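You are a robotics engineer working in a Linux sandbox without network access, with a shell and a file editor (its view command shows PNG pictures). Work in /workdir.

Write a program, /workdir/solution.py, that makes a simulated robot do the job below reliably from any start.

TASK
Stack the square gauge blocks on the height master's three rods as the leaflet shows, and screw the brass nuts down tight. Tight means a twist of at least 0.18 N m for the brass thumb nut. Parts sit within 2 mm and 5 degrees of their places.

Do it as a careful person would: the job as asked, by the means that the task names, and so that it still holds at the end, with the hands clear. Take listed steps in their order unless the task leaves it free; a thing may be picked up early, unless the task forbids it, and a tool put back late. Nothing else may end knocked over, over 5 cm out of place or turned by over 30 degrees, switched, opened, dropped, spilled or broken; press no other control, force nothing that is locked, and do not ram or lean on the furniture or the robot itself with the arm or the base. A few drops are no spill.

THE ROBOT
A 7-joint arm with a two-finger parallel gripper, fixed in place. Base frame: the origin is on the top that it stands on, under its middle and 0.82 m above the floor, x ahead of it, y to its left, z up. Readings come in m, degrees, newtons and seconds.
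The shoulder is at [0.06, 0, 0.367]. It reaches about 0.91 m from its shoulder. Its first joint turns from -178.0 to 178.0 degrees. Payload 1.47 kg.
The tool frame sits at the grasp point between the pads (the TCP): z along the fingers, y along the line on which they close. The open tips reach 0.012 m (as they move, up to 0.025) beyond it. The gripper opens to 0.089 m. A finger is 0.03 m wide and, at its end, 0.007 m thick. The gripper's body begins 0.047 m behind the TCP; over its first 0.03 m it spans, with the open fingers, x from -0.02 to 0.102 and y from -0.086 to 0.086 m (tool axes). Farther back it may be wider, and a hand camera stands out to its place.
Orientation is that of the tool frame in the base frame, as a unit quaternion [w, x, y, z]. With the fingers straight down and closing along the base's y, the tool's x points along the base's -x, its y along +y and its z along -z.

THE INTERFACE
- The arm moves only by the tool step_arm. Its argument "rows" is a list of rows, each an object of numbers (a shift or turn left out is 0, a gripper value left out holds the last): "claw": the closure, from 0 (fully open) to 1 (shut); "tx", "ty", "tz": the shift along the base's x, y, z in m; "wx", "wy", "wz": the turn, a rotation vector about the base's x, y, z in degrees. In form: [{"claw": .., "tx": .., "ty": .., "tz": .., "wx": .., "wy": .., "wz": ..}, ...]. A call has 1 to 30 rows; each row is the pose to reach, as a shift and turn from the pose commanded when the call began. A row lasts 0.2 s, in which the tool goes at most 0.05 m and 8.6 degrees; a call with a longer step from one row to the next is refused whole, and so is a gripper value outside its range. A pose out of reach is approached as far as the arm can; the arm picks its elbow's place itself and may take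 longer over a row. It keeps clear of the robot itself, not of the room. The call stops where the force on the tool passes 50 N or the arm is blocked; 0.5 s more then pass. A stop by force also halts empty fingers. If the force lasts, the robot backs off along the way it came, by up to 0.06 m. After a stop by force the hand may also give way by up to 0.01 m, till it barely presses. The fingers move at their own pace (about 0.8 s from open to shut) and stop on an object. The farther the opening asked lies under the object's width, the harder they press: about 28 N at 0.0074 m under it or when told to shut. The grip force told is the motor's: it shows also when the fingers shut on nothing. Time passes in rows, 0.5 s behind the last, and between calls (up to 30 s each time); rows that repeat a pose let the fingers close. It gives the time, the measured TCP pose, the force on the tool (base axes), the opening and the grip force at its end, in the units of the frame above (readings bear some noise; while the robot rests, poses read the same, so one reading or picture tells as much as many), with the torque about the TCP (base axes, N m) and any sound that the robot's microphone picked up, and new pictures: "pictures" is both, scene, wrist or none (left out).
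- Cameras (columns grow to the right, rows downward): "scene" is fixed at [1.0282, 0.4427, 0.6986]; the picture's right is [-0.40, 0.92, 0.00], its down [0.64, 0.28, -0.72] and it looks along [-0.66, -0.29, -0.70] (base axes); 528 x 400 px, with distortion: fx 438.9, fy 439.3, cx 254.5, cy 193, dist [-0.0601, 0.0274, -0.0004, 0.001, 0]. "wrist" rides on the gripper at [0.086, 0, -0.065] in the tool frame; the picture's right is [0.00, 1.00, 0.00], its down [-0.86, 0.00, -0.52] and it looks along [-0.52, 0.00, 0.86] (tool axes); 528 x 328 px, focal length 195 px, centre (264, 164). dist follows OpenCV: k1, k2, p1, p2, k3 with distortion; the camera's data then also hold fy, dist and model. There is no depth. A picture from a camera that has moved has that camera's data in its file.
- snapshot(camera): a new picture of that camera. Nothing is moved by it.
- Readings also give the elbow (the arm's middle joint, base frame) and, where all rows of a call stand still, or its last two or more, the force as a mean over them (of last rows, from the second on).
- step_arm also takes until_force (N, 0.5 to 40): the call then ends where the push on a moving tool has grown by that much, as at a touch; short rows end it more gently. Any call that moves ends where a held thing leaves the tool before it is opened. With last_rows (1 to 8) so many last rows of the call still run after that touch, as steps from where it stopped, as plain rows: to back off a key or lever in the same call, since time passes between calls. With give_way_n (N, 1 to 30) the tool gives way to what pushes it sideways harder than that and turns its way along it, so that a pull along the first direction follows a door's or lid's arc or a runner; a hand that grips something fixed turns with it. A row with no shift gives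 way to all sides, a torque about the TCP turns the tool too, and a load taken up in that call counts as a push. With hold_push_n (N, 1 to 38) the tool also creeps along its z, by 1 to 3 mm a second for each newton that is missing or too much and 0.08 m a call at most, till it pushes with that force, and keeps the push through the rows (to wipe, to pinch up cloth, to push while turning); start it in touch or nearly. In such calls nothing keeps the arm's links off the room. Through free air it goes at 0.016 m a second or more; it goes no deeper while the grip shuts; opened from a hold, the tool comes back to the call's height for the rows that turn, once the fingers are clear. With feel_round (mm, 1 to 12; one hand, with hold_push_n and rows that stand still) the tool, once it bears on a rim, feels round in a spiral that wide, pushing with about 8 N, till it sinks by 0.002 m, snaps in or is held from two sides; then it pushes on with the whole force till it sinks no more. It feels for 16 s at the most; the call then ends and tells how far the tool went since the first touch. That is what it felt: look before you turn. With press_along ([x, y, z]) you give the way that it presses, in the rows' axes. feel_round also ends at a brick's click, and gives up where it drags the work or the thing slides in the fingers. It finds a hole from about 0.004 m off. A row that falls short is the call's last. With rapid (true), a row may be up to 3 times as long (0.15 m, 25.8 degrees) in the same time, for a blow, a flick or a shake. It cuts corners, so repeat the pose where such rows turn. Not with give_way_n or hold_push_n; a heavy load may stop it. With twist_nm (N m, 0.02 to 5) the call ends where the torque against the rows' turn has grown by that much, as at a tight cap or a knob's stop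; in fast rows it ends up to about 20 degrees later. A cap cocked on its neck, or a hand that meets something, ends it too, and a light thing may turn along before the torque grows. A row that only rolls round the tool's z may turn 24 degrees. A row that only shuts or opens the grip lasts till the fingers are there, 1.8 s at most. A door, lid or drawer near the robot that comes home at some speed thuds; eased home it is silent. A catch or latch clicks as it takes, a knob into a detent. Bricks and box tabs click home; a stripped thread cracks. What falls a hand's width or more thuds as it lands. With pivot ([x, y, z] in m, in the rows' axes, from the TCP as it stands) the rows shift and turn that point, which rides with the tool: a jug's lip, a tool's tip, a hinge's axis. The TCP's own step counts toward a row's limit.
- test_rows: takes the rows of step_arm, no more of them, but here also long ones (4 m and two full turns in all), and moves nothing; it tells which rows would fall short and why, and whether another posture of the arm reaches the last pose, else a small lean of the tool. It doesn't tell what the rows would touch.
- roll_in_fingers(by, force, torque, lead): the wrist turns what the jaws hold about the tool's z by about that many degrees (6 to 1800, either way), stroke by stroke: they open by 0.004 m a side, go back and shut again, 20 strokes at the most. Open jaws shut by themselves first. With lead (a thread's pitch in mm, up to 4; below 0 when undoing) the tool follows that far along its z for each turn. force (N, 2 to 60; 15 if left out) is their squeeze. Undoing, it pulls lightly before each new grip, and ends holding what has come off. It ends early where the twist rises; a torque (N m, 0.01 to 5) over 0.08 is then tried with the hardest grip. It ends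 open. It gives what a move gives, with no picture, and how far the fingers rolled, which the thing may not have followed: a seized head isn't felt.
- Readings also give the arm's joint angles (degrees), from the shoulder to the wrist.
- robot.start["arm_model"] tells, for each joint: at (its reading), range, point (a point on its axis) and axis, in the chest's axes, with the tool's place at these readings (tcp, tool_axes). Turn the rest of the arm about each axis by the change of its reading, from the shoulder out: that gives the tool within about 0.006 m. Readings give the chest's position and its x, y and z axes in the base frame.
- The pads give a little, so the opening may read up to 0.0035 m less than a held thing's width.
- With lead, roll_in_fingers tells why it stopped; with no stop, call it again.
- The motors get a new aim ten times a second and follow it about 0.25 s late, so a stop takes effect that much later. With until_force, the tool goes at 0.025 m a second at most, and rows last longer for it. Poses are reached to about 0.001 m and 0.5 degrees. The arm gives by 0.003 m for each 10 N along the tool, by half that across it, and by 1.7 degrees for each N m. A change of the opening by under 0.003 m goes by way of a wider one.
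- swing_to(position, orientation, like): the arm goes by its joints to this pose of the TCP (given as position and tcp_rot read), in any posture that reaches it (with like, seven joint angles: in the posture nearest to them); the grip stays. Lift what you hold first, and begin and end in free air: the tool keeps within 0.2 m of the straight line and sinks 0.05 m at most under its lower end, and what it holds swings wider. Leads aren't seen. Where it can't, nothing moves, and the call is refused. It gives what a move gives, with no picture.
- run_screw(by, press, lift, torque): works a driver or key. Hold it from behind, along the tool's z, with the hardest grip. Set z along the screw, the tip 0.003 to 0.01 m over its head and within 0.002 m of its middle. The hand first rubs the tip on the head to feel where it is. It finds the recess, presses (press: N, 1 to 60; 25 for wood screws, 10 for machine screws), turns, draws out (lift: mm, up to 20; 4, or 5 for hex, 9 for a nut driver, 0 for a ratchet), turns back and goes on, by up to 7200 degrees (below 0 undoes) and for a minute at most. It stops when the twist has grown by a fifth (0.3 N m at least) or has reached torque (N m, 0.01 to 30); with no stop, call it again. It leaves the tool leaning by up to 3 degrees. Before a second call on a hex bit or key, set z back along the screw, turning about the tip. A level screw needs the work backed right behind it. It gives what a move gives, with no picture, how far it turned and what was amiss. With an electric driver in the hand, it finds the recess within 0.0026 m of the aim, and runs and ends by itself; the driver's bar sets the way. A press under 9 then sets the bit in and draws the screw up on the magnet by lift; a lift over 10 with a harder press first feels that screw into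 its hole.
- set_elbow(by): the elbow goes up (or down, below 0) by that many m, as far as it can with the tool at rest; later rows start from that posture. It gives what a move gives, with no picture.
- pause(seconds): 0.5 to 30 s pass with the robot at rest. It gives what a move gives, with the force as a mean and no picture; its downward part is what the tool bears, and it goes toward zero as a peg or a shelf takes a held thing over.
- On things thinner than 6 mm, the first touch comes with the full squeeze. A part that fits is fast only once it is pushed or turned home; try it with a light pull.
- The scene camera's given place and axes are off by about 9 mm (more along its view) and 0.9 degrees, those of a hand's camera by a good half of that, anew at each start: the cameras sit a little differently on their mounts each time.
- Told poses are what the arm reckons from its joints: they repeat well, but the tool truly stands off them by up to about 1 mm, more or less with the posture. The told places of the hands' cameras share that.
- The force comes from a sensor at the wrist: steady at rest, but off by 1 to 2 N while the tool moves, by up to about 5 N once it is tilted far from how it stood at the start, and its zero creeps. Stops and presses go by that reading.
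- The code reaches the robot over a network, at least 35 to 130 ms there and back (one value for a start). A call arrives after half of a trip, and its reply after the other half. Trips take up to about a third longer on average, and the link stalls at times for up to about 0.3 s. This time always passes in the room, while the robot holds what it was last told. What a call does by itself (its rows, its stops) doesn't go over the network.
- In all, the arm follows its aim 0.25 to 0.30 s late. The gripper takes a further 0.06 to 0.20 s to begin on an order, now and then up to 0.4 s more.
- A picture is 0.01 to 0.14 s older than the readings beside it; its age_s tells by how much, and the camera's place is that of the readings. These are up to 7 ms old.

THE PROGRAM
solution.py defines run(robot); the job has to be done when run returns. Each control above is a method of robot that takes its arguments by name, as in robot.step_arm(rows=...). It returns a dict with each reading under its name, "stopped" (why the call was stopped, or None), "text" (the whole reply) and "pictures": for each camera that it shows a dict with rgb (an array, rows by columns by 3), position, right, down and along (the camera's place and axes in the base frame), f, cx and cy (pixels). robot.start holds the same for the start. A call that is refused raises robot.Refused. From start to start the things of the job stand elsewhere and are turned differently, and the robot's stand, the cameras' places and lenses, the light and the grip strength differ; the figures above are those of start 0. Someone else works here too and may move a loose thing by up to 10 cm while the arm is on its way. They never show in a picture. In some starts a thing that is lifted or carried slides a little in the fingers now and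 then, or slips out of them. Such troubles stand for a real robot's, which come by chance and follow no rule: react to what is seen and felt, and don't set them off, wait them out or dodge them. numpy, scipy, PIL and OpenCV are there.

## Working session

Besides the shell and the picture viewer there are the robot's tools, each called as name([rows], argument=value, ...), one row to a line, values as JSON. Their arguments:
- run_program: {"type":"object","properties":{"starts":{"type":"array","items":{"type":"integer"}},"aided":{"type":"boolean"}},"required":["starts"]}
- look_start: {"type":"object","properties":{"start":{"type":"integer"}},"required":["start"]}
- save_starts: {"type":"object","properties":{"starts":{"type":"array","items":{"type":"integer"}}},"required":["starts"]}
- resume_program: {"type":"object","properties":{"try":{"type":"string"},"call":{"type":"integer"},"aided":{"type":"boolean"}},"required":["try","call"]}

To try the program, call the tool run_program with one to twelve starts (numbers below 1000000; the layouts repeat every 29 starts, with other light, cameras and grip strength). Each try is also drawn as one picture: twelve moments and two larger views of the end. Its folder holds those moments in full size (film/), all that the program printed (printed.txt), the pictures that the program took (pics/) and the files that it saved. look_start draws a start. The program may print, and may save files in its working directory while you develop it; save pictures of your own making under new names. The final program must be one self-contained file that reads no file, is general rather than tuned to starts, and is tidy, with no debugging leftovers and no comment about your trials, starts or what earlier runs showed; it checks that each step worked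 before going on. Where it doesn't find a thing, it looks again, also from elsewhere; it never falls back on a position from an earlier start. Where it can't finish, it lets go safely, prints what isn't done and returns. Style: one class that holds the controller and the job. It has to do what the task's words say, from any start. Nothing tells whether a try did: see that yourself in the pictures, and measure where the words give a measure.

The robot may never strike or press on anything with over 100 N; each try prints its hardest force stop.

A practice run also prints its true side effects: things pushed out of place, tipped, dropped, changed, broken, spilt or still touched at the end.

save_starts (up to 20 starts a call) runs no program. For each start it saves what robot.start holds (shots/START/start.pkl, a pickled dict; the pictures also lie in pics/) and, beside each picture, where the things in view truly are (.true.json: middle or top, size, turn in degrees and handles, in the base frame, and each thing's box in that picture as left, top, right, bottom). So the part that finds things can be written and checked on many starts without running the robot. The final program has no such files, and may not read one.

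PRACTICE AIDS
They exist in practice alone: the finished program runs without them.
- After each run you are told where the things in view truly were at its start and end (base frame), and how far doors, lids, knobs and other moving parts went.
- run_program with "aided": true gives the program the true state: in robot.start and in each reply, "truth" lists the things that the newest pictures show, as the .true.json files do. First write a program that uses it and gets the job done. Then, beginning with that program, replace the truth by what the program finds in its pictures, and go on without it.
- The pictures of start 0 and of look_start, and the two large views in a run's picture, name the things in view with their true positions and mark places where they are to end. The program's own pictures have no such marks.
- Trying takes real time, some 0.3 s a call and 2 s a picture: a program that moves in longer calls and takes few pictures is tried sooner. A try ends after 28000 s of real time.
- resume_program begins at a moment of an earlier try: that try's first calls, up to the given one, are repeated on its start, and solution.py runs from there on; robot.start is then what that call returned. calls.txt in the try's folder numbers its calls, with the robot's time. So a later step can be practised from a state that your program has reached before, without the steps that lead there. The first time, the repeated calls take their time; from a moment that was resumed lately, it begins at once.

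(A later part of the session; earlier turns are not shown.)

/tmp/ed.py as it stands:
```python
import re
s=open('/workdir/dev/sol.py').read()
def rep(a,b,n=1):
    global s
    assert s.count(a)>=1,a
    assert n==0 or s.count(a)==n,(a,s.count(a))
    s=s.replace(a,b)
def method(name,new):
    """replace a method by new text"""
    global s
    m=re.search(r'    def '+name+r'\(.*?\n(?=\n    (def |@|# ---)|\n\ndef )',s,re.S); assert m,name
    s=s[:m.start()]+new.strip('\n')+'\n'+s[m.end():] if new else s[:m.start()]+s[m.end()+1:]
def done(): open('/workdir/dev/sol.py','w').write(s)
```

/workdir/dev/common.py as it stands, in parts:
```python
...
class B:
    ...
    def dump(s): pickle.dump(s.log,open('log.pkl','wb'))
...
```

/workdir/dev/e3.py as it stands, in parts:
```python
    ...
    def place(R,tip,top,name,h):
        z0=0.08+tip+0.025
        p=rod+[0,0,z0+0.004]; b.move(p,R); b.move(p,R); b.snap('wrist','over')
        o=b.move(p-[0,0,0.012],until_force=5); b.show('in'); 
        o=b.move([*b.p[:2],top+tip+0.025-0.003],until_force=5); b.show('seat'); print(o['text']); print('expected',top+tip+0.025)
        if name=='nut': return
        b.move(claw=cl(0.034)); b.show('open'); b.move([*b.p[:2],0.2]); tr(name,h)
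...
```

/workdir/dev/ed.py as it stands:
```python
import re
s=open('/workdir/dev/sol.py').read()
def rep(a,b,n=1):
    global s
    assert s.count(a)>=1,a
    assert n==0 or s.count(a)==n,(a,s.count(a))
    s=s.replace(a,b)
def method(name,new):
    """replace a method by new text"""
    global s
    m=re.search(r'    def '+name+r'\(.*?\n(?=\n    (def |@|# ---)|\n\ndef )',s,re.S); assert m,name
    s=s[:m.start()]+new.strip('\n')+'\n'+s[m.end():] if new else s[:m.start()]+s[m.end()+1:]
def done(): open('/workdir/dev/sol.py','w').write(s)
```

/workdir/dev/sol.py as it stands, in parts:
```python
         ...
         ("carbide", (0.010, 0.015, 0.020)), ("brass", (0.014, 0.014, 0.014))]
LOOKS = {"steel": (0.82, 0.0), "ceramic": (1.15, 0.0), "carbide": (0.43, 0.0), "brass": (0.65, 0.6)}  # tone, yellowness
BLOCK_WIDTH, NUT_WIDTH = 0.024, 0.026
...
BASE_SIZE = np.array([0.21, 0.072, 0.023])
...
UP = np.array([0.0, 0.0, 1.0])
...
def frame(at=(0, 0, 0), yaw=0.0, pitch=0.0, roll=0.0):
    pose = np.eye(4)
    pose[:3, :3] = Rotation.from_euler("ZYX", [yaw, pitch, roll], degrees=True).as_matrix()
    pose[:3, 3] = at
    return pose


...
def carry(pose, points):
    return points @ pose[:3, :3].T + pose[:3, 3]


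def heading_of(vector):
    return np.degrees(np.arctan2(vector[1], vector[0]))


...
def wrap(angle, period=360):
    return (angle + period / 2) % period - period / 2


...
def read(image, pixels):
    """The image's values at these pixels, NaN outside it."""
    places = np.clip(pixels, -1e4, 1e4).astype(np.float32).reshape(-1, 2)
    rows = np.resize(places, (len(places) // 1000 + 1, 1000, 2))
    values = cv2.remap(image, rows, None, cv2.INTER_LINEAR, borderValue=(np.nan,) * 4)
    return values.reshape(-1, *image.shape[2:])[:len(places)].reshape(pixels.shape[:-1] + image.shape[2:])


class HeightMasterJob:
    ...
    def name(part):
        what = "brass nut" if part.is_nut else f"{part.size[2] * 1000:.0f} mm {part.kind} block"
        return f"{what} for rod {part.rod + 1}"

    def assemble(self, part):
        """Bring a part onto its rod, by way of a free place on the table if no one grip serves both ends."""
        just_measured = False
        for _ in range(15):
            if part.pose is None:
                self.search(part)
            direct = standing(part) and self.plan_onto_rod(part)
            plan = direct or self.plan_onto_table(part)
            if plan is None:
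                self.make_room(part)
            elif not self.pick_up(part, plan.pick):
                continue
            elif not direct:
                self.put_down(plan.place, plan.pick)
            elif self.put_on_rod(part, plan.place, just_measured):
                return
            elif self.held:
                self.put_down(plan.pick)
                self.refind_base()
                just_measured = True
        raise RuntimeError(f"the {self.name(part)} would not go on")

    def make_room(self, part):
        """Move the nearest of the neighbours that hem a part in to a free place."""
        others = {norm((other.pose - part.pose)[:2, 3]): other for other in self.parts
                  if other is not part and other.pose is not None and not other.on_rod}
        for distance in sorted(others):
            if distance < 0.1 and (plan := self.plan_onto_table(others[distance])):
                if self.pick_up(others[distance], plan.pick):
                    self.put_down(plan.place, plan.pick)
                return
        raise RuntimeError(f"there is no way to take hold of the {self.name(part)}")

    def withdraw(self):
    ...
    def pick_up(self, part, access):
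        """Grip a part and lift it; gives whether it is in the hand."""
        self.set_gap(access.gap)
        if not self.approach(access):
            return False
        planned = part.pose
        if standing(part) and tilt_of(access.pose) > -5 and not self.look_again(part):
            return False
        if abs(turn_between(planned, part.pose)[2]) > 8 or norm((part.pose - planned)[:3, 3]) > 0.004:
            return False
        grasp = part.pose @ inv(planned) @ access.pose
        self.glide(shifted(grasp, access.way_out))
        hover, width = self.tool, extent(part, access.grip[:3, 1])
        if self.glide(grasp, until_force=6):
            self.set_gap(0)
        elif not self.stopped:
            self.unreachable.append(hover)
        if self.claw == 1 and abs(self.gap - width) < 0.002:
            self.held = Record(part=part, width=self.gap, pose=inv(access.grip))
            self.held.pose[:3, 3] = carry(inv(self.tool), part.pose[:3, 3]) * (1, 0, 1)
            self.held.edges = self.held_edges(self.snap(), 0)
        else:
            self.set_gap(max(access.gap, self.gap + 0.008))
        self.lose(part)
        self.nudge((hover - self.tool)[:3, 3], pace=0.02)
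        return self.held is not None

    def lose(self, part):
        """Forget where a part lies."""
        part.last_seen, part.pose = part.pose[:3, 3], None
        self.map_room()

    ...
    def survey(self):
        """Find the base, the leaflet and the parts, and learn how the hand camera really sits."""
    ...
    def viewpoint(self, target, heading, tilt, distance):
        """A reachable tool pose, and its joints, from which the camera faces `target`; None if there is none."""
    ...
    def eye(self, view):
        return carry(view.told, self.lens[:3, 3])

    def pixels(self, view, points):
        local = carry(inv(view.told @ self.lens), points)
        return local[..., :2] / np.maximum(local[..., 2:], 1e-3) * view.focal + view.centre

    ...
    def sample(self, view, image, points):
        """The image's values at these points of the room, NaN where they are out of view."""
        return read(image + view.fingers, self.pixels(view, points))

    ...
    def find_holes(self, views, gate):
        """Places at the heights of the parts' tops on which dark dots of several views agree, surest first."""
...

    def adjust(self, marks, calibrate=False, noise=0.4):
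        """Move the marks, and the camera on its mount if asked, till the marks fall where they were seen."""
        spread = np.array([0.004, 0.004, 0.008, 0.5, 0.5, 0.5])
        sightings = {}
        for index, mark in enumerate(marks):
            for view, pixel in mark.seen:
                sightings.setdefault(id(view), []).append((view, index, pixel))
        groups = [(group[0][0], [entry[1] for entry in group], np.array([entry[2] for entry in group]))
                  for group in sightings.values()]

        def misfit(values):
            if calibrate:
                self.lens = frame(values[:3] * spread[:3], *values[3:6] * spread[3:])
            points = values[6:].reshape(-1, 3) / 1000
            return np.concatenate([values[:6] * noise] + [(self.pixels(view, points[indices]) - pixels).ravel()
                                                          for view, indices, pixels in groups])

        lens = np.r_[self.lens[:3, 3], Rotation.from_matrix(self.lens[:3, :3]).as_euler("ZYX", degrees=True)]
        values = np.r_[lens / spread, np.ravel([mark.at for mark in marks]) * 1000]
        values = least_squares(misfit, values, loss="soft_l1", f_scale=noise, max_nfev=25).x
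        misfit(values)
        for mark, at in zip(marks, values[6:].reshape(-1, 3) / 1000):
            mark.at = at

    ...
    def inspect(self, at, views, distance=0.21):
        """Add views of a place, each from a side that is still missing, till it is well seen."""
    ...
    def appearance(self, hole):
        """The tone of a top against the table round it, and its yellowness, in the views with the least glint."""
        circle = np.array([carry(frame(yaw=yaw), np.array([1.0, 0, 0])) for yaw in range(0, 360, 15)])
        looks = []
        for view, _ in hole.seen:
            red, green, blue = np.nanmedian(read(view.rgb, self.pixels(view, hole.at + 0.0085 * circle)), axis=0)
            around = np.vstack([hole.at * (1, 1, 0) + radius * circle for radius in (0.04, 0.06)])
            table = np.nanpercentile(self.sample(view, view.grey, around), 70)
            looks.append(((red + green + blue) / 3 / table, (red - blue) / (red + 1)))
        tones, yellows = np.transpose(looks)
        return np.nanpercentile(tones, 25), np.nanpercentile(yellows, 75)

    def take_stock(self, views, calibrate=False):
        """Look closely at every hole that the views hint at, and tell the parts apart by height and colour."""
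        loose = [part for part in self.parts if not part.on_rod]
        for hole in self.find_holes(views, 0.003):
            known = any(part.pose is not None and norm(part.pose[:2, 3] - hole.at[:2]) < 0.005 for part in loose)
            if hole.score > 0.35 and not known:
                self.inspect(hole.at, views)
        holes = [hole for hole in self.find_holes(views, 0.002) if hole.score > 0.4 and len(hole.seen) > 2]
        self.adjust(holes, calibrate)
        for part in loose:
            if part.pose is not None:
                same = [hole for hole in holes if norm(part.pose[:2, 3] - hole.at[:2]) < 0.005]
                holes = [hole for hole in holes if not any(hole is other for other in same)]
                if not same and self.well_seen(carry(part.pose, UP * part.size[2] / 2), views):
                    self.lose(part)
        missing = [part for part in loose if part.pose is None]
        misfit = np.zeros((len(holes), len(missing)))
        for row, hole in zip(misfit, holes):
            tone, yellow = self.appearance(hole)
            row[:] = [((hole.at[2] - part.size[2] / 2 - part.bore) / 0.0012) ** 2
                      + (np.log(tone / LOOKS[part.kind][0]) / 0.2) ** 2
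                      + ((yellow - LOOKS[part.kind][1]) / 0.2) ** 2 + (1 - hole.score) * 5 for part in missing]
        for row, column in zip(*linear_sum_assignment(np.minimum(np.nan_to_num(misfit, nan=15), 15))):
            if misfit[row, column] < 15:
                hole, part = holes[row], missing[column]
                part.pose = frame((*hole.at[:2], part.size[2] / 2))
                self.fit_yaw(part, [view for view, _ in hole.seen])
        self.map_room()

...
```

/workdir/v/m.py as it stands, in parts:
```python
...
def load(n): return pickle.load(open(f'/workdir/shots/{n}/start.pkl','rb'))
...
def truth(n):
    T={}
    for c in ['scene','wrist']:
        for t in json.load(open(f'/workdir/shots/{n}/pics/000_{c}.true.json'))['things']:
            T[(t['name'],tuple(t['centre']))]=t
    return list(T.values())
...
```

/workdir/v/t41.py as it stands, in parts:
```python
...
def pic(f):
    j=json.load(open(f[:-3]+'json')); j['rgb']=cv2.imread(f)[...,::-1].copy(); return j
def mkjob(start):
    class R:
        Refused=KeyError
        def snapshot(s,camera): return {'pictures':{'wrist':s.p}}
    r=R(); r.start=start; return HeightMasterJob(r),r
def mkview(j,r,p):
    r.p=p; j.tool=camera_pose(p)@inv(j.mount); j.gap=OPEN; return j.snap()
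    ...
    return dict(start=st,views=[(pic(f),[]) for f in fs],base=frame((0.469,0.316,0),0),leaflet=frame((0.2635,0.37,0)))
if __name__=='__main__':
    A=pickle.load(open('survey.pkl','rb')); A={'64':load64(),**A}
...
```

View /workdir/runs/031_start106/film.png

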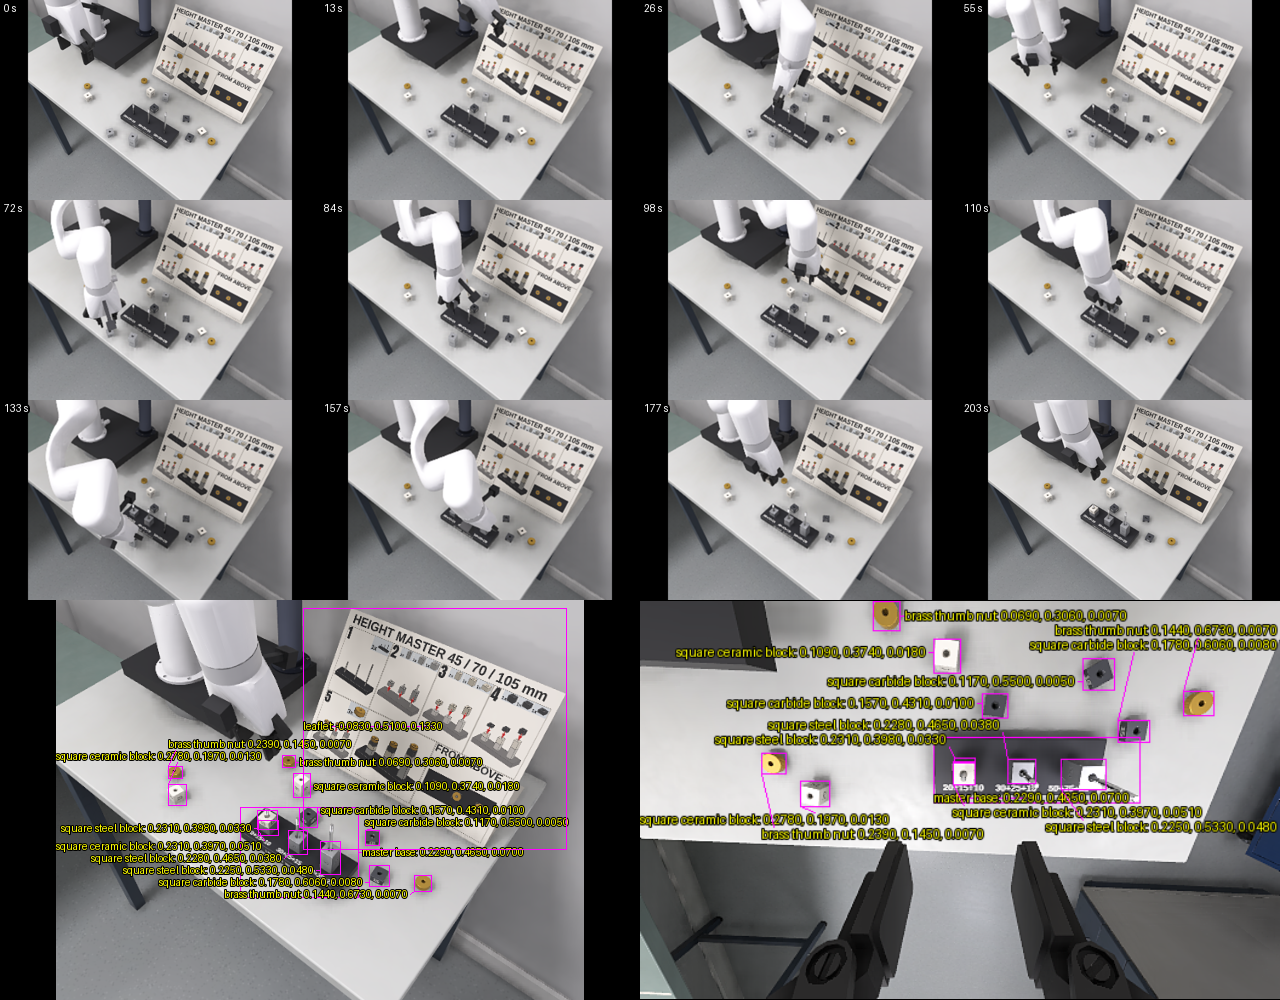

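```bash
cd /workdir/runs/031_start106; cat calls.txt | awk '{printf "%s:%s%s ",$1,$2,substr($4,1,2)}'; echo; python - <<'E'
import json,glob
for f in sorted(glob.glob('pics/*_wrist.json')):
    j=json.load(open(f)); print(f[-14:-11],j['position'],j['along'],j['down'])
E
cat ../031_start*/printed.txt
```

```text
1:0.8st 2:6.4sw 3:6.6sn 4:9.6sw 5:9.7sn 6:12.8sw 7:12.9sn 8:15.4sw 9:15.6sn 10:17.6sw 11:17.7sn 12:21.1sw 13:21.2sn 14:26.2sw 15:26.3sn 16:28.5sw 17:28.7sn 18:30.3sw 19:30.4sn 20:32.6sw 21:32.8sn 22:35.0sw 23:35.1sn 24:36.9sw 25:37.0sn 26:48.7sw 27:48.8sn 28:51.0st 29:54.8sw 30:55.0sn 31:57.4sw 32:57.5sn 33:66.7st 34:70.6sw 35:71.7st 36:71.8sn 37:72.6st 38:76.1st 39:77.3st 40:77.4sn 41:78.9st 42:80.9sw 43:81.0sn 44:82.1st 45:83.9st 46:85.5st 47:88.3st 48:89.4st 49:90.6st 50:97.6sw 51:98.5st 52:98.6sn 53:99.4st 54:102.8st 55:104.1st 56:104.2sn 57:105.6st 58:106.8sw 59:108.0st 60:108.1sn 61:109.8st 62:111.6st 63:113.2st 64:117.1st 65:118.3st 66:119.7st 67:132.8sw 68:132.9sn 69:133.7st 70:137.2st 71:138.4st 72:138.5sn 73:140.0st 74:141.3sw 75:142.3st 76:142.4sn 77:143.5st 78:145.2st 79:146.1st 80:146.9st 81:149.0st 82:149.8st 83:152.9st 84:153.8st 85:156.6st 86:157.4st 87:159.0st 88:160.0st 89:161.4st 90:163.2sw 91:164.8st 92:164.9sn 93:166.5st 94:169.9st 95:171.1st 96:171.2sn 97:172.8st 98:174.4st 99:176.8sw 100:177.8st 101:177.9sn 102:178.8st 103:180.7st 104:182.8st 105:184.0st 106:185.0st 107:197.8st 108:202.8st 
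000 [0.2515, 0.31, 0.3998] [0.5174, -0.0023, -0.8558] [0.8558, 0.0033, 0.5174]
004 [0.1366, 0.4271, 0.4379] [-0.1068, 0.0049, -0.9943] [-0.9918, 0.0701, 0.1068]
006 [0.0953, 0.475, 0.4375] [-0.0086, -0.1106, -0.9938] [-0.0695, -0.9914, 0.1109]
009 [0.0471, 0.4327, 0.4379] [0.1077, -0.0109, -0.9941] [0.9913, -0.0749, 0.1082]
011 [0.039, 0.4507, 0.4402] [0.0031, -0.0033, -1.0] [0.9429, -0.333, 0.004]
013 [0.1548, 0.5738, 0.44] [0.0049, -0.0068, -1.0] [0.186, -0.9825, 0.0075]
016 [0.1724, 0.3225, 0.4228] [-0.2757, -0.0535, -0.9597] [-0.9431, -0.1781, 0.2809]
019 [0.2508, 0.3836, 0.2558] [-0.0994, 0.3431, -0.934] [-0.249, 0.9003, 0.3572]
021 [0.3464, 0.4396, 0.2283] [-0.5002, 0.1255, -0.8568] [-0.8298, 0.213, 0.5157]
023 [0.2928, 0.5294, 0.2771] [-0.2478, -0.2211, -0.9432] [-0.7144, -0.6159, 0.3321]
026 [0.2025, 0.5924, 0.2286] [0.0951, -0.5108, -0.8545] [0.1566, -0.84, 0.5195]
028 [0.1451, 0.5071, 0.2779] [0.2999, -0.1387, -0.9438] [0.861, -0.3867, 0.3304]
030 [0.1368, 0.4055, 0.2472] [0.3588, 0.254, -0.8982] [0.7278, 0.5263, 0.4396]
033 [0.002, 0.2404, 0.2023] [0.3235, 0.3023, -0.8966] [0.6536, 0.6138, 0.4428]
037 [0.2104, 0.135, 0.2146] [0.3306, 0.2919, -0.8975] [0.6672, 0.6004, 0.441]
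039 [0.33, 0.242, 0.2249] [-0.2412, -0.2158, -0.9461] [0.7016, 0.6349, -0.3237]
045 [0.3802, 0.456, 0.162] [-0.2477, -0.4535, -0.8561] [-0.4141, -0.7494, 0.5167]
050 [0.3828, 0.4537, 0.0936] [-0.2588, -0.446, -0.8568] [-0.4336, -0.739, 0.5157]
053 [0.228, 0.4825, 0.2029] [0.026, -0.5145, -0.8571] [0.042, -0.8561, 0.5151]
065 [0.0455, 0.4135, 0.1895] [0.304, 0.1226, -0.9448] [0.8712, 0.3654, 0.3278]
070 [0.0316, 0.4086, 0.1214] [0.2992, 0.1261, -0.9458] [0.8767, 0.3549, 0.3246]
074 [0.1663, 0.4616, 0.2554] [0.3229, 0.0139, -0.9463] [0.9453, 0.0435, 0.3233]
085 [0.3034, 0.4649, 0.2137] [0.1208, 0.0325, -0.9921] [0.9534, 0.2746, 0.1252]
089 [0.2758, 0.4576, 0.1501] [0.1216, 0.0326, -0.9921] [0.9506, 0.2837, 0.1259]
094 [0.1847, 0.5306, 0.3203] [0.1248, 0.0084, -0.9922] [0.9909, 0.05, 0.125]
112 [0.0843, 0.642, 0.1816] [0.31, -0.1128, -0.944] [0.8869, -0.3235, 0.3299]
117 [0.0709, 0.6476, 0.1118] [0.3048, -0.1123, -0.9457] [0.8918, -0.315, 0.3249]
123 [0.1653, 0.3939, 0.2218] [0.3286, 0.0152, -0.9444] [0.9433, 0.0456, 0.329]
Stopped: there is no way to take hold of the 25 mm ceramic block for rod 2
Not done: 25 mm ceramic block for rod 2, 35 mm ceramic block for rod 3, 10 mm carbide block for rod 1, 15 mm carbide block for rod 2, 20 mm carbide block for rod 3, brass nut for rod 1, brass nut for rod 2, brass nut for rod 3
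```

save_starts(starts=[106])

```text
shots/106: start.pkl, pics/000_scene.true.json, pics/000_wrist.true.json
```

```bash
cd /workdir/v; cat > t50.py <<'E'
from t41 import *
import time
def replay(run,start,n):
    st=pickle.load(open(f'/workdir/shots/{start}/start.pkl','rb'))
    fs=sorted(glob.glob(f'/workdir/runs/{run}_start{start}/pics/*_wrist.png'))[1:n+1]
    j,r=mkjob(st); P=[pic(f) for f in fs]
    def look(target,heading,tilt,distance):
        if not P: print('no more views',target); return []
        vp=j.viewpoint(target,heading,tilt,distance)
        if vp is None: print('no viewpoint'); return []
        d=norm((vp[0]@j.mount)[:3,3]-P[0]['position'])
        if d>0.02: print('mismatch',round(d,3),target)
        return [mkview(j,r,P.pop(0))]
    j.look=look; j.nudge=lambda *a,**k:True
    ts=j.take_stock
    def take(views,calibrate=False): j.V=views; ts(views,calibrate)
    j.take_stock=take
    j.survey(); return j
if __name__=='__main__':
    j=replay('031',106,15)
    print(j.base[:2,3],heading_of(j.base[:3,0]),j.leaflet[:2,3],heading_of(j.leaflet[:3,0]))
    for p in j.parts: print(j.name(p),None if p.pose is None else (p.pose[:3,3],round(heading_of(p.pose[:3,0]))))
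    for h in j.find_holes(j.V,0.002): print(h.at,round(h.score,2),len(h.seen),np.round(j.appearance(h),2))
    pickle.dump((j.base,j.leaflet,[p.pose for p in j.parts]),open('s106.pkl','wb'))
E
python t50.py
```

```text
[0.2285 0.4646] 92.76 [0.0185 0.5094] 91.0
20 mm steel block for rod 1 (array([0.3385, 0.3806, 0.01  ]), -29)
30 mm steel block for rod 2 (array([0.0888, 0.4315, 0.015 ]), 23)
50 mm steel block for rod 3 (array([0.3153, 0.4686, 0.025 ]), 16)
15 mm ceramic block for rod 1 (array([0.1319, 0.624 , 0.0075]), -20)
25 mm ceramic block for rod 2 (array([0.2583, 0.5229, 0.0125]), -45)
35 mm ceramic block for rod 3 (array([0.1097, 0.3726, 0.0175]), -4)
10 mm carbide block for rod 1 (array([0.1178, 0.5482, 0.005 ]), 33)
15 mm carbide block for rod 2 (array([0.1785, 0.6046, 0.0075]), 6)
20 mm carbide block for rod 3 (array([0.1572, 0.4296, 0.01  ]), -4)
brass nut for rod 1 (array([0.0698, 0.3048, 0.007 ]), 0)
brass nut for rod 2 (array([0.1443, 0.6716, 0.007 ]), 0)
brass nut for rod 3 (array([0.2398, 0.1443, 0.007 ]), 0)
[0.0887 0.4315 0.029 ] 0.88 13 [ 0.86 -0.  ]
[0.1573 0.4297 0.019 ] 0.87 13 [ 0.44 -0.06]
[0.1179 0.5482 0.009 ] 0.86 12 [ 0.41 -0.06]
[0.1318 0.6241 0.014 ] 0.85 10 [1.18 0.03]
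[0.3381 0.3807 0.0215] 0.84 11 [1.04 0.01]
[0.3159 0.4685 0.049 ] 0.84 10 [0.99 0.  ]
[0.1444 0.6711 0.014 ] 0.84 10 [0.65 0.62]
[0.07   0.3046 0.014 ] 0.83 11 [0.6  0.64]
[0.1092 0.3727 0.034 ] 0.73 10 [1.17 0.04]
[0.1785 0.6046 0.014 ] 0.7 8 [ 0.41 -0.07]
[0.2399 0.1444 0.014 ] 0.7 5 [0.78 0.62]
[0.2259 0.5316 0.029 ] 0.66 10 [ 0.38 -0.06]
[0.2576 0.5226 0.0265] 0.61 11 [0.96 0.01]
[0.2294 0.4646 0.0315] 0.61 12 [ 0.5  -0.04]
[0.2785 0.1965 0.0265] 0.56 5 [1.   0.01]
[0.2315 0.3972 0.0315] 0.54 11 [ 0.42 -0.03]
[0.2632 0.4083 0.0265] 0.46 11 [0.95 0.01]
[0.2596 0.4755 0.0265] 0.45 10 [0.92 0.01]
[0.264  0.3882 0.0265] 0.45 9 [0.88 0.01]
[0.2613 0.4553 0.0265] 0.4 10 [0.95 0.01]
[0.2565 0.5432 0.0265] 0.36 8 [0.71 0.01]
[0.4284 0.6836 0.019 ] 0.26 2 [ 0.63 -0.05]
```

```bash
cd /workdir/dev; cat > /tmp/p54.py <<'E'
from ed import *
rep('''        for hole in self.find_holes(views, 0.003):
            known = any(part.pose is not None and norm(part.pose[:2, 3] - hole.at[:2]) < 0.005 for part in loose)
            if hole.score > 0.35 and not known:
                self.inspect(hole.at, views)
        holes = [hole for hole in self.find_holes(views, 0.002) if hole.score > 0.4 and len(hole.seen) > 2]
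''','''        for hole in self.holes_beside_base(views, 0.003):
            known = any(part.pose is not None and norm(part.pose[:2, 3] - hole.at[:2]) < 0.005 for part in loose)
            if hole.score > 0.35 and not known:
                self.inspect(hole.at, views)
        holes = [hole for hole in self.holes_beside_base(views, 0.002) if hole.score > 0.4 and len(hole.seen) > 2]
''')
rep('''    def adjust(self, marks''','''    def holes_beside_base(self, views, gate):
        """The holes that may belong to loose parts: the base's rods and lettering give dark dots too."""
        return [hole for hole in self.find_holes(views, gate)
                if (np.abs(carry(inv(self.base), hole.at)) > BASE_SIZE / 2 + 0.006)[:2].any()]

    def adjust(self, marks''')
rep('''        """Move the nearest of the neighbours that hem a part in to a free place."""''',
'''        """Move the nearest of the neighbours that hem a part in to a free place, or else have it looked for anew."""''')
rep('''        raise RuntimeError(f"there is no way to take hold of the {self.name(part)}")
''','''        self.lose(part)
''')
rep('''raise RuntimeError(f"the {self.name(part)} would not go on")''','''raise RuntimeError(f"the {self.name(part)} could not be brought onto its rod")''')
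done()
E
PYTHONPATH=. python /tmp/p54.py; awk 'length>120{print FNR}' sol.py; cat ../shots/106/pics/000_scene.true.json | head -c 600
```

```text
{"time_s": 0.0, "things": [{"name": "master base", "centre": [0.229, 0.465, 0.07], "size": [0.21, 0.072, 0.14], "yaw": 92.0, "tilt": 0, "foot_top_z": [0.0, 0.14], "box": [184, 208, 302, 297]}, {"name": "square steel block", "centre": [0.339, 0.381, 0.01], "size": [0.024, 0.024, 0.02], "yaw": 151.0, "tilt": 0, "foot_top_z": [0.0, 0.02], "box": [156, 255, 174, 276]}, {"name": "square ceramic block", "centre": [0.131, 0.626, 0.008], "size": [0.024, 0.024, 0.015], "yaw": 160.0, "tilt": 0, "foot_top_z": [0.0, 0.015], "box": [337, 254, 358, 274]}, {"name": "square carbide block", "centre": [0.117, 0
```

save_starts(starts=[87,89,90,92,94,95,96,97,98,100,101,50,51,52,53,54,55,56,59,70])

```text
shots/87: start.pkl, pics/000_scene.true.json, pics/000_wrist.true.json
shots/89: start.pkl, pics/000_scene.true.json, pics/000_wrist.true.json
shots/90: start.pkl, pics/000_scene.true.json, pics/000_wrist.true.json
shots/92: start.pkl, pics/000_scene.true.json, pics/000_wrist.true.json
shots/94: start.pkl, pics/000_scene.true.json, pics/000_wrist.true.json
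shots/95: start.pkl, pics/000_scene.true.json, pics/000_wrist.true.json
shots/96: start.pkl, pics/000_scene.true.json, pics/000_wrist.true.json
shots/97: start.pkl, pics/000_scene.true.json, pics/000_wrist.true.json
shots/98: start.pkl, pics/000_scene.true.json, pics/000_wrist.true.json
shots/100: start.pkl, pics/000_scene.true.json, pics/000_wrist.true.json
shots/101: start.pkl, pics/000_scene.true.json, pics/000_wrist.true.json
shots/50: start.pkl, pics/000_scene.true.json, pics/000_wrist.true.json
shots/51: start.pkl, pics/000_scene.true.json, pics/000_wrist.true.json
shots/52: start.pkl, pics/000_scene.true.json, pics/000_wrist.true.json
shots/53: start.pkl, pics/000_scene.true.json, pics/000_wrist.true.json
shots/54: start.pkl, pics/000_scene.true.json, pics/000_wrist.true.json
shots/55: start.pkl, pics/000_scene.true.json, pics/000_wrist.true.json
shots/56: start.pkl, pics/000_scene.true.json, pics/000_wrist.true.json
shots/59: start.pkl, pics/000_scene.true.json, pics/000_wrist.true.json
shots/70: start.pkl, pics/000_scene.true.json, pics/000_wrist.true.json
```

```bash
cd /workdir/v; cat > t51.py <<'E'
from t41 import *
import sol
def replay(run,start):
    st=pickle.load(open(f'/workdir/shots/{start}/start.pkl','rb'))
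    fs=sorted(glob.glob(f'/workdir/runs/{run}_start{start}/pics/*_wrist.png'))[1:24]
    j,r=mkjob(st); P=[pic(f) for f in fs]; j.miss=0
    def look(target,heading,tilt,distance):
        vp=j.viewpoint(target,heading,tilt,distance)
        if vp is None: return []
        d=[norm((vp[0]@j.mount)[:3,3]-p['position']) for p in P]
        if not d or min(d)>0.03: j.miss+=1; return []
        return [mkview(j,r,P.pop(int(np.argmin(d))))]
    j.look=look; j.nudge=lambda *a,**k:True
    lsa=linear_sum_assignment
    def spy(m): j.M=m.copy(); return lsa(m)
    sol.linear_sum_assignment=spy
    j.survey(); return j
def truth(n):
    T=[]
    for c in ('scene','wrist'):
        for t in json.load(open(f'/workdir/shots/{n}/pics/000_{c}.true.json'))['things']:
            if not any(t['centre']==u['centre'] for u in T): T.append(t)
    return T
R=[('031',n) for n in (106,87, 89, 90, 92, 94, 95, 96, 97, 98, 100, 101)]+[('028',n) for n in (50,51,52,53,54,55,56,59,70)]
for run,n in R[int(sys.argv[1])::2]:
    j=replay(run,n); T=truth(n); errs=[]
    for p in j.parts:
        c=[norm(p.pose[:2,3]-t['centre'][:2])*1000 for t in T if p.pose is not None and p.kind in t['name'] and abs(t['size'][2]-p.size[2])<.001]
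        errs.append(min(c,default=-1))
    b=[t for t in T if t['name']=='master base'][0]
    M=j.M; rr,cc=linear_sum_assignment(M); tot=M[rr,cc].sum(); marg=[]
    for a,c in zip(rr,cc):
        if c>8: continue
        M2=M.copy(); M2[a,c]=99; r2,c2=linear_sum_assignment(M2); marg.append(M2[r2,c2].sum()-tot)
    print(n,'missed',j.miss,'holes',len(M),'base',(1000*(j.base[:2,3]-b['centre'][:2])).round(1),round(wrap(heading_of(j.base[:3,0])-b['yaw']),1),'err',np.round(errs).astype(int).tolist(),'worst fit',M[rr,cc].max().round(1),'margin',round(min(marg),1),flush=True)
E
(timeout 560 python t51.py 0 > o0.txt 2>&1 & timeout 560 python t51.py 1 > o1.txt 2>&1; wait); cat o0.txt o1.txt
```

```text
106 missed 0 holes 12 base [-0.4 -0.4] 0.6 err [1, 2, 1, 2, 1, 2, 2, 1, 1, 1, 1, 1] worst fit 5.7 margin 12.9
89 missed 0 holes 12 base [1.7 0.3] 0.0 err [1, 2, 2, 2, 2, 2, 1, 2, 2, 2, 1, 2] worst fit 2.8 margin 23.9
92 missed 0 holes 12 base [0.2 0.7] 0.3 err [1, 0, 1, 0, 1, 1, 0, 0, 1, 1, 1, 1] worst fit 4.5 margin 8.2
95 missed 5 holes 12 base [ 0.2 -0.8] -0.1 err [1, 0, 1, 1, 1, 1, 1, 1, 1, 1, 1, 1] worst fit 4.1 margin 17.7
97 missed 0 holes 12 base [-0.8  1.4] 0.3 err [1, 1, 1, 1, 1, 1, 1, 1, 1, 1, 1, 1] worst fit 4.8 margin 16.9
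100 missed 0 holes 12 base [0.7 0.5] 0.3 err [1, 1, 1, 1, 1, 1, 1, 1, 2, 1, 1, 1] worst fit 2.4 margin 24.8
50 missed 0 holes 12 base [1.5 1.5] 0.1 err [2, 2, 2, 2, 2, 2, 2, 2, 2, 2, 2, 2] worst fit 7.0 margin 13.1
52 missed 0 holes 12 base [-1.  0.] -0.2 err [0, 1, 1, 1, 0, 1, 1, 1, 0, 1, 1, 1] worst fit 5.0 margin 18.1
54 missed 2 holes 12 base [-0.4  0.7] 0.4 err [1, 1, 1, 1, 0, 1, 1, 1, 1, 1, 1, 1] worst fit 2.7 margin 16.7
56 missed 1 holes 12 base [-0.1  1.1] 0.1 err [1, 2, 1, 1, 1, 0, 1, 1, 1, 1, 1, 1] worst fit 4.5 margin 20.6
70 missed 0 holes 12 base [-0.5 -0.3] -0.1 err [0, 1, 1, 1, 1, 1, 1, 1, 0, 1, 0, 1] worst fit 6.6 margin 12.6
87 missed 0 holes 12 base [ 0.7 -0.9] 0.0 err [2, 1, 2, 2, 1, 1, 2, 1, 2, 1, 2, 1] worst fit 3.4 margin 22.6
90 missed 0 holes 12 base [-0.3  0.1] 0.1 err [1, 1, 1, 1, 1, 0, 1, 1, 1, 1, 0, 0] worst fit 3.1 margin 24.4
94 missed 0 holes 12 base [-0.4  0.2] -0.5 err [1, 1, 1, 1, 1, 1, 1, 2, 1, 1, 1, 1] worst fit 3.2 margin 20.1
96 missed 0 holes 12 base [-0.2 -0.3] -0.4 err [0, 1, 1, 1, 0, 1, 1, 1, 1, 1, 1, 1] worst fit 2.0 margin 21.7
98 missed 0 holes 12 base [ 0.9 -0.1] 0.1 err [1, 1, 1, 1, 2, 1, 1, 0, 1, 1, 0, 1] worst fit 4.2 margin 21.8
101 missed 0 holes 12 base [-1.9 -2. ] -0.0 err [2, 2, 2, 2, 2, 1, 2, 3, 2, 2, 2, 2] worst fit 4.2 margin 4.4
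51 missed 0 holes 12 base [-1.  1.] 0.0 err [0, 1, 0, 0, 1, 0, 1, 0, 0, 2, 1, 0] worst fit 3.7 margin 19.9
53 missed 0 holes 12 base [-0.5 -0.6] -0.3 err [1, 1, 1, 1, 1, 1, 1, 1, 1, 1, 1, 1] worst fit 3.6 margin 15.6
55 missed 0 holes 12 base [-0.4  0.8] -0.1 err [1, 1, 1, 1, 1, 1, 1, 0, 1, 1, 1, 2] worst fit 4.3 margin 16.4
59 missed 0 holes 12 base [0.9 0.9] -0.0 err [1, 1, 1, 0, 1, 2, 2, 1, 1, 1, 1, 1] worst fit 2.9 margin 22.8
```

```bash
cd /workdir/v; sed -n '1,/^R=/p' t51.py > t52.py; cat >> t52.py <<'E'
for run,n in [('031',int(sys.argv[1]))]:
    H=[]; ap=HeightMasterJob.appearance
    HeightMasterJob.appearance=lambda s,h:(H.append(h),ap(s,h))[1]
    j=replay(run,n)
    circle = np.array([carry(frame(yaw=yaw), np.array([1.0, 0, 0])) for yaw in range(0, 360, 15)])
    for p in j.parts[:9]:
        h=min(H,key=lambda h:norm(h.at[:2]-p.pose[:2,3])); tones=[]
        for view,_ in h.seen:
            c=np.nanmedian(read(view.rgb,j.pixels(view,h.at+0.0085*circle)),axis=0).mean()
            around = np.vstack([h.at * (1, 1, 0) + radius * circle for radius in (0.04, 0.06)])
            tones.append(c/np.nanpercentile(j.sample(view, view.grey, around), 70))
        print(n,j.name(p)[:14],'dz',round(1000*(h.at[2]-p.size[2]/2-p.bore),1),np.round(ap(j,h),2),np.sort(tones).round(2))
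E
python t52.py 101 > o0.txt & python t52.py 92 > o1.txt; wait; cat o0.txt o1.txt
```

```text
101 20 mm steel bl dz 1.5 [0.68 0.09] [0.59 0.66 0.69 0.72 0.79 0.79 0.94]
101 30 mm steel bl dz -0.2 [0.89 0.1 ] [0.88 0.88 0.89 0.89 0.91 0.92 0.94 1.07 1.24 1.25]
101 50 mm steel bl dz -0.5 [0.89 0.1 ] [0.88 0.89 0.89 0.9  0.91 0.92 0.96 0.98 1.14]
101 15 mm ceramic  dz -0.7 [1.13 0.06] [1.06 1.11 1.13 1.14 1.14 1.15 1.15 1.17 1.19]
101 25 mm ceramic  dz 0.6 [1.19 0.13] [1.17 1.18 1.18 1.19 1.19 1.2  1.21 1.21 1.22 1.22 1.22 1.23 1.23]
101 35 mm ceramic  dz 1.2 [1.13 0.1 ] [1.12 1.13 1.13 1.13 1.13 1.14 1.16 1.17]
101 10 mm carbide  dz 0.3 [0.54 0.05] [0.43 0.45 0.54 0.55 0.6  0.67 0.75 0.81 0.98 0.98]
101 15 mm carbide  dz -0.4 [0.42 0.07] [0.4  0.41 0.42 0.42 0.42 0.43 0.44 0.45 0.52]
101 20 mm carbide  dz -0.5 [0.59 0.05] [0.4  0.59 0.59 0.69 0.79 0.83 0.88 1.04]
92 20 mm steel bl dz 0.1 [ 0.68 -0.19] [0.6  0.67 0.69 0.73 0.76 0.77 1.18]
92 30 mm steel bl dz -0.5 [ 0.77 -0.18] [0.75 0.76 0.77 0.77 0.79 0.79 0.79 0.8  0.86 0.92 0.93]
92 50 mm steel bl dz -0.9 [ 0.76 -0.17] [0.73 0.74 0.78 0.8  0.81 0.81 0.88]
92 15 mm ceramic  dz -0.1 [ 1.25 -0.07] [1.18 1.24 1.25 1.25 1.26 1.26 1.26 1.27 1.27 1.29 1.29 1.3 ]
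92 25 mm ceramic  dz 0.3 [ 1.23 -0.07] [1.13 1.21 1.22 1.23 1.24 1.24 1.24 1.25 1.26 1.26 1.26 1.27 1.28 1.29]
92 35 mm ceramic  dz -0.7 [ 1.15 -0.07] [1.14 1.15 1.16 1.17 1.2 ]
92 10 mm carbide  dz -1.0 [ 0.37 -0.27] [0.36 0.36 0.37 0.37 0.37 0.38 0.38 0.38 0.38 0.39 0.4  0.42 0.45 0.49]
92 15 mm carbide  dz -0.0 [ 0.36 -0.26] [0.35 0.36 0.36 0.36 0.37 0.37 0.38 0.38 0.39 0.4  0.48]
92 20 mm carbide  dz -0.5 [ 0.53 -0.23] [0.38 0.41 0.5  0.54 0.56 0.56 0.59 0.65 0.76 1.07 1.08 1.12]
```

```bash
cd /workdir/v; sed -n '1,/^R=/p' t51.py > t53.py; cat >> t53.py <<'E'
out=[]
H=[]; ap=HeightMasterJob.appearance
HeightMasterJob.appearance=lambda s,h:(H.append(h),ap(s,h))[1]
circle = np.array([carry(frame(yaw=yaw), np.array([1.0, 0, 0])) for yaw in range(0, 360, 15)])
def collect(j,n):
    for p in j.parts[:9]:
        if p.pose is None: continue
        h=min(H,key=lambda h:norm(h.at[:2]-p.pose[:2,3])); rows=[]
        for view,_ in h.seen:
            c=np.nanmedian(read(view.rgb,j.pixels(view,h.at+0.0085*circle)),axis=0).mean()
            around = np.vstack([h.at * (1, 1, 0) + radius * circle for radius in (0.04, 0.06)])
            table=np.nanpercentile(j.sample(view, view.grey, around), 70)
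            ray=j.eye(view)-h.at; slope=norm(ray[:2])/ray[2]; d=ray*(1,1,0)/norm(ray[:2]); t=np.cross(d,UP)
            pts=np.array([h.at*(1,1,z)+0.012*d+u*t for z in (0.25,0.4,0.55) for u in np.linspace(-.007,.007,7)])
            side=np.nanmedian(j.sample(view,view.grey,pts))/table
            rows.append((c/table,side,slope,norm(ray)))
        out.append((n,p.kind,round(p.size[2]*1000),np.array(rows)))
for run,n in R[int(sys.argv[1])::2]:
    H.clear(); collect(replay(run,n),n)
pickle.dump(out,open(f'tones{sys.argv[1]}.pkl','wb'))
E
(timeout 560 python t53.py 0 > o0.txt 2>&1 & timeout 560 python t53.py 1 > o1.txt 2>&1; wait); cat o0.txt o1.txt; cat > t54.py <<'E'
from L import *
import warnings; warnings.simplefilter('ignore')
O=sum((pickle.load(open(f'tones{i}.pkl','rb')) for i in (0,1)),[])
stats={'p25':lambda r:np.nanpercentile(r[:,0],25),'p10':lambda r:np.nanpercentile(r[:,0],10),'min':lambda r:np.nanmin(r[:,0]),
 'side':lambda r:np.nanmedian(r[np.argsort(-r[:,2])[:3],1]),'slope3':lambda r:np.sort(r[:,2])[-3]}
for k,f in stats.items():
    print(k)
    for kind in ('steel','ceramic','carbide'):
        v=[f(r) for n,kk,h,r in O if kk==kind]; print('  ',kind,np.percentile(v,[0,5,25,50,75,95,100]).round(2))
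    for a,h in (('steel',20),('ceramic',15)):
        v=[]
        for n in sorted({o[0] for o in O}):
            g={(kk,hh):f(r) for nn,kk,hh,r in O if nn==n}; v.append(g[a,h]/g['carbide',h])
        print('   ratio',a,np.sort(v)[:8].round(2))
E
python t54.py
```

```text
p25
   steel [0.68 0.73 0.83 0.88 0.97 1.04 1.11]
   ceramic [1.   1.02 1.09 1.13 1.19 1.25 1.28]
   carbide [0.34 0.35 0.39 0.42 0.45 0.57 0.62]
   ratio steel [1.15 1.29 1.68 1.97 2.02 2.02 2.03 2.06]
   ratio ceramic [1.9  1.97 2.2  2.24 2.36 2.46 2.47 2.56]
p10
   steel [0.63 0.7  0.81 0.86 0.92 1.   1.08]
   ceramic [1.   1.01 1.07 1.12 1.17 1.23 1.26]
   carbide [0.33 0.34 0.38 0.4  0.42 0.48 0.56]
   ratio steel [1.18 1.55 1.73 1.88 1.91 1.94 2.02 2.05]
   ratio ceramic [2.3  2.32 2.32 2.39 2.4  2.43 2.65 2.65]
min
   steel [0.59 0.66 0.78 0.82 0.86 0.94 1.03]
   ceramic [0.98 1.   1.04 1.1  1.14 1.19 1.2 ]
   carbide [0.3  0.33 0.36 0.39 0.4  0.43 0.53]
   ratio steel [1.45 1.58 1.78 1.84 1.9  1.91 1.92 2.01]
   ratio ceramic [2.42 2.42 2.48 2.6  2.63 2.63 2.71 2.72]
side
   steel [0.38 0.43 0.53 0.59 0.65 0.73 0.79]
   ceramic [0.41 0.43 0.54 0.59 0.71 0.84 0.94]
   carbide [0.26 0.34 0.38 0.43 0.48 0.57 0.62]
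   ratio steel [0.92 0.95 0.96 0.99 1.05 1.17 1.18 1.26]
   ratio ceramic [0.89 1.02 1.02 1.06 1.1  1.15 1.21 1.26]
slope3
   steel [0.5  0.56 0.7  0.81 0.89 1.03 1.21]
   ceramic [0.44 0.63 0.72 0.78 0.88 1.03 1.11]
   carbide [0.54 0.56 0.73 0.81 0.91 1.01 1.23]
   ratio steel [0.63 0.7  0.71 0.79 0.79 0.83 0.85 0.92]
   ratio ceramic [0.64 0.73 0.78 0.79 0.82 0.83 0.87 0.92]
```

```bash
cd /workdir/dev; cat > /tmp/p55.py <<'E'
from ed import *
rep('return np.nanpercentile(tones, 25), np.nanpercentile(yellows, 75)','return np.nanmin(tones), np.nanpercentile(yellows, 75)')
rep('"ceramic": (1.15, 0.0), "carbide": (0.43, 0.0), "brass": (0.65, 0.6)','"ceramic": (1.1, 0.0), "carbide": (0.39, 0.0), "brass": (0.63, 0.6)')
done()
E
PYTHONPATH=. python /tmp/p55.py; awk 'length>120{print FNR}' sol.py; cd ../v; sed -i "s/'worst fit',M\[rr,cc\].max().round(1)/'worst fit',M[rr,cc].max().round(1),int(cc[M[rr,cc].argmax()])/" t51.py; (timeout 560 python t51.py 0 > o0.txt 2>&1 & timeout 560 python t51.py 1 > o1.txt 2>&1; wait); cat o0.txt o1.txt | cut -c1-170
```

```text
106 missed 0 holes 12 base [-0.4 -0.4] 0.6 err [1, 2, 1, 2, 1, 2, 2, 1, 1, 1, 1, 1] worst fit 5.5 4 margin 14.1
89 missed 0 holes 12 base [1.7 0.3] 0.0 err [1, 2, 2, 2, 2, 2, 1, 2, 2, 2, 1, 2] worst fit 2.5 11 margin 24.2
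92 missed 0 holes 12 base [0.2 0.7] 0.3 err [1, 0, 1, 0, 1, 1, 0, 0, 1, 1, 1, 1] worst fit 6.8 10 margin 14.8
95 missed 5 holes 12 base [ 0.2 -0.8] -0.1 err [1, 0, 1, 1, 1, 1, 1, 1, 1, 1, 1, 1] worst fit 1.9 2 margin 24.0
97 missed 0 holes 12 base [-0.8  1.4] 0.3 err [1, 1, 1, 1, 1, 1, 1, 1, 1, 1, 1, 1] worst fit 3.8 2 margin 22.7
100 missed 0 holes 12 base [0.7 0.5] 0.3 err [1, 1, 1, 1, 1, 1, 1, 1, 2, 1, 1, 1] worst fit 2.4 7 margin 24.3
50 missed 0 holes 12 base [1.5 1.5] 0.1 err [2, 2, 2, 2, 2, 2, 2, 2, 2, 2, 2, 2] worst fit 4.9 6 margin 15.8
52 missed 0 holes 12 base [-1.  0.] -0.2 err [0, 1, 1, 1, 0, 1, 1, 1, 0, 1, 1, 1] worst fit 4.8 7 margin 17.8
54 missed 2 holes 12 base [-0.4  0.7] 0.4 err [1, 1, 1, 1, 0, 1, 1, 1, 1, 1, 1, 1] worst fit 3.3 0 margin 16.7
56 missed 1 holes 12 base [-0.1  1.1] 0.1 err [1, 2, 1, 1, 1, 0, 1, 1, 1, 1, 1, 1] worst fit 3.9 2 margin 22.7
70 missed 0 holes 12 base [-0.5 -0.3] -0.1 err [0, 1, 1, 1, 1, 1, 1, 1, 0, 1, 0, 1] worst fit 3.7 11 margin 18.9
87 missed 0 holes 12 base [ 0.7 -0.9] 0.0 err [2, 1, 2, 2, 1, 1, 2, 1, 2, 1, 2, 1] worst fit 2.3 6 margin 26.1
90 missed 0 holes 12 base [-0.3  0.1] 0.1 err [1, 1, 1, 1, 1, 0, 1, 1, 1, 1, 0, 0] worst fit 2.6 7 margin 24.5
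94 missed 0 holes 12 base [-0.4  0.2] -0.5 err [1, 1, 1, 1, 1, 1, 1, 2, 1, 1, 1, 1] worst fit 2.4 7 margin 20.2
96 missed 0 holes 12 base [-0.2 -0.3] -0.4 err [0, 1, 1, 1, 0, 1, 1, 1, 1, 1, 1, 1] worst fit 3.7 11 margin 20.8
98 missed 0 holes 12 base [ 0.9 -0.1] 0.1 err [1, 1, 1, 1, 2, 1, 1, 0, 1, 1, 0, 1] worst fit 3.9 2 margin 22.3
101 missed 0 holes 12 base [-1.9 -2. ] -0.0 err [2, 2, 2, 2, 2, 1, 2, 3, 2, 2, 2, 2] worst fit 6.0 0 margin 13.9
51 missed 0 holes 12 base [-1.  1.] 0.0 err [0, 1, 0, 0, 1, 0, 1, 0, 0, 2, 1, 0] worst fit 3.4 7 margin 20.8
53 missed 0 holes 12 base [-0.5 -0.6] -0.3 err [1, 1, 1, 1, 1, 1, 1, 1, 1, 1, 1, 1] worst fit 1.6 9 margin 23.0
55 missed 0 holes 12 base [-0.4  0.8] -0.1 err [1, 1, 1, 1, 1, 1, 1, 0, 1, 1, 1, 2] worst fit 3.9 8 margin 16.6
59 missed 0 holes 12 base [0.9 0.9] -0.0 err [1, 1, 1, 0, 1, 2, 2, 1, 1, 1, 1, 1] worst fit 3.4 11 margin 22.7
```

```bash
cd /workdir; cp dev/sol.py solution.py; cp dev/sol.py dev/sol_v6.py; python -m py_compile solution.py && echo ok; diff dev/sol_v5.py dev/sol.py
```

```text
ok
21c21
< LOOKS = {"steel": (0.82, 0.0), "ceramic": (1.15, 0.0), "carbide": (0.43, 0.0), "brass": (0.65, 0.6)}  # tone, yellowness
---
> LOOKS = {"steel": (0.82, 0.0), "ceramic": (1.1, 0.0), "carbide": (0.39, 0.0), "brass": (0.63, 0.6)}  # tone, yellowness
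256c256
<         raise RuntimeError(f"the {self.name(part)} would not go on")
---
>         raise RuntimeError(f"the {self.name(part)} could not be brought onto its rod")
259c259
<         """Move the nearest of the neighbours that hem a part in to a free place."""
---
>         """Move the nearest of the neighbours that hem a part in to a free place, or else have it looked for anew."""
267c267
<         raise RuntimeError(f"there is no way to take hold of the {self.name(part)}")
---
>         self.lose(part)
954a955,959
>     def holes_beside_base(self, views, gate):
>         """The holes that may belong to loose parts: the base's rods and lettering give dark dots too."""
>         return [hole for hole in self.find_holes(views, gate)
>                 if (np.abs(carry(inv(self.base), hole.at)) > BASE_SIZE / 2 + 0.006)[:2].any()]
> 
1012c1017
<         return np.nanpercentile(tones, 25), np.nanpercentile(yellows, 75)
---
>         return np.nanmin(tones), np.nanpercentile(yellows, 75)
1017c1022
<         for hole in self.find_holes(views, 0.003):
---
>         for hole in self.holes_beside_base(views, 0.003):
1021c1026
<         holes = [hole for hole in self.find_holes(views, 0.002) if hole.score > 0.4 and len(hole.seen) > 2]
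---
>         holes = [hole for hole in self.holes_beside_base(views, 0.002) if hole.score > 0.4 and len(hole.seen) > 2]
```

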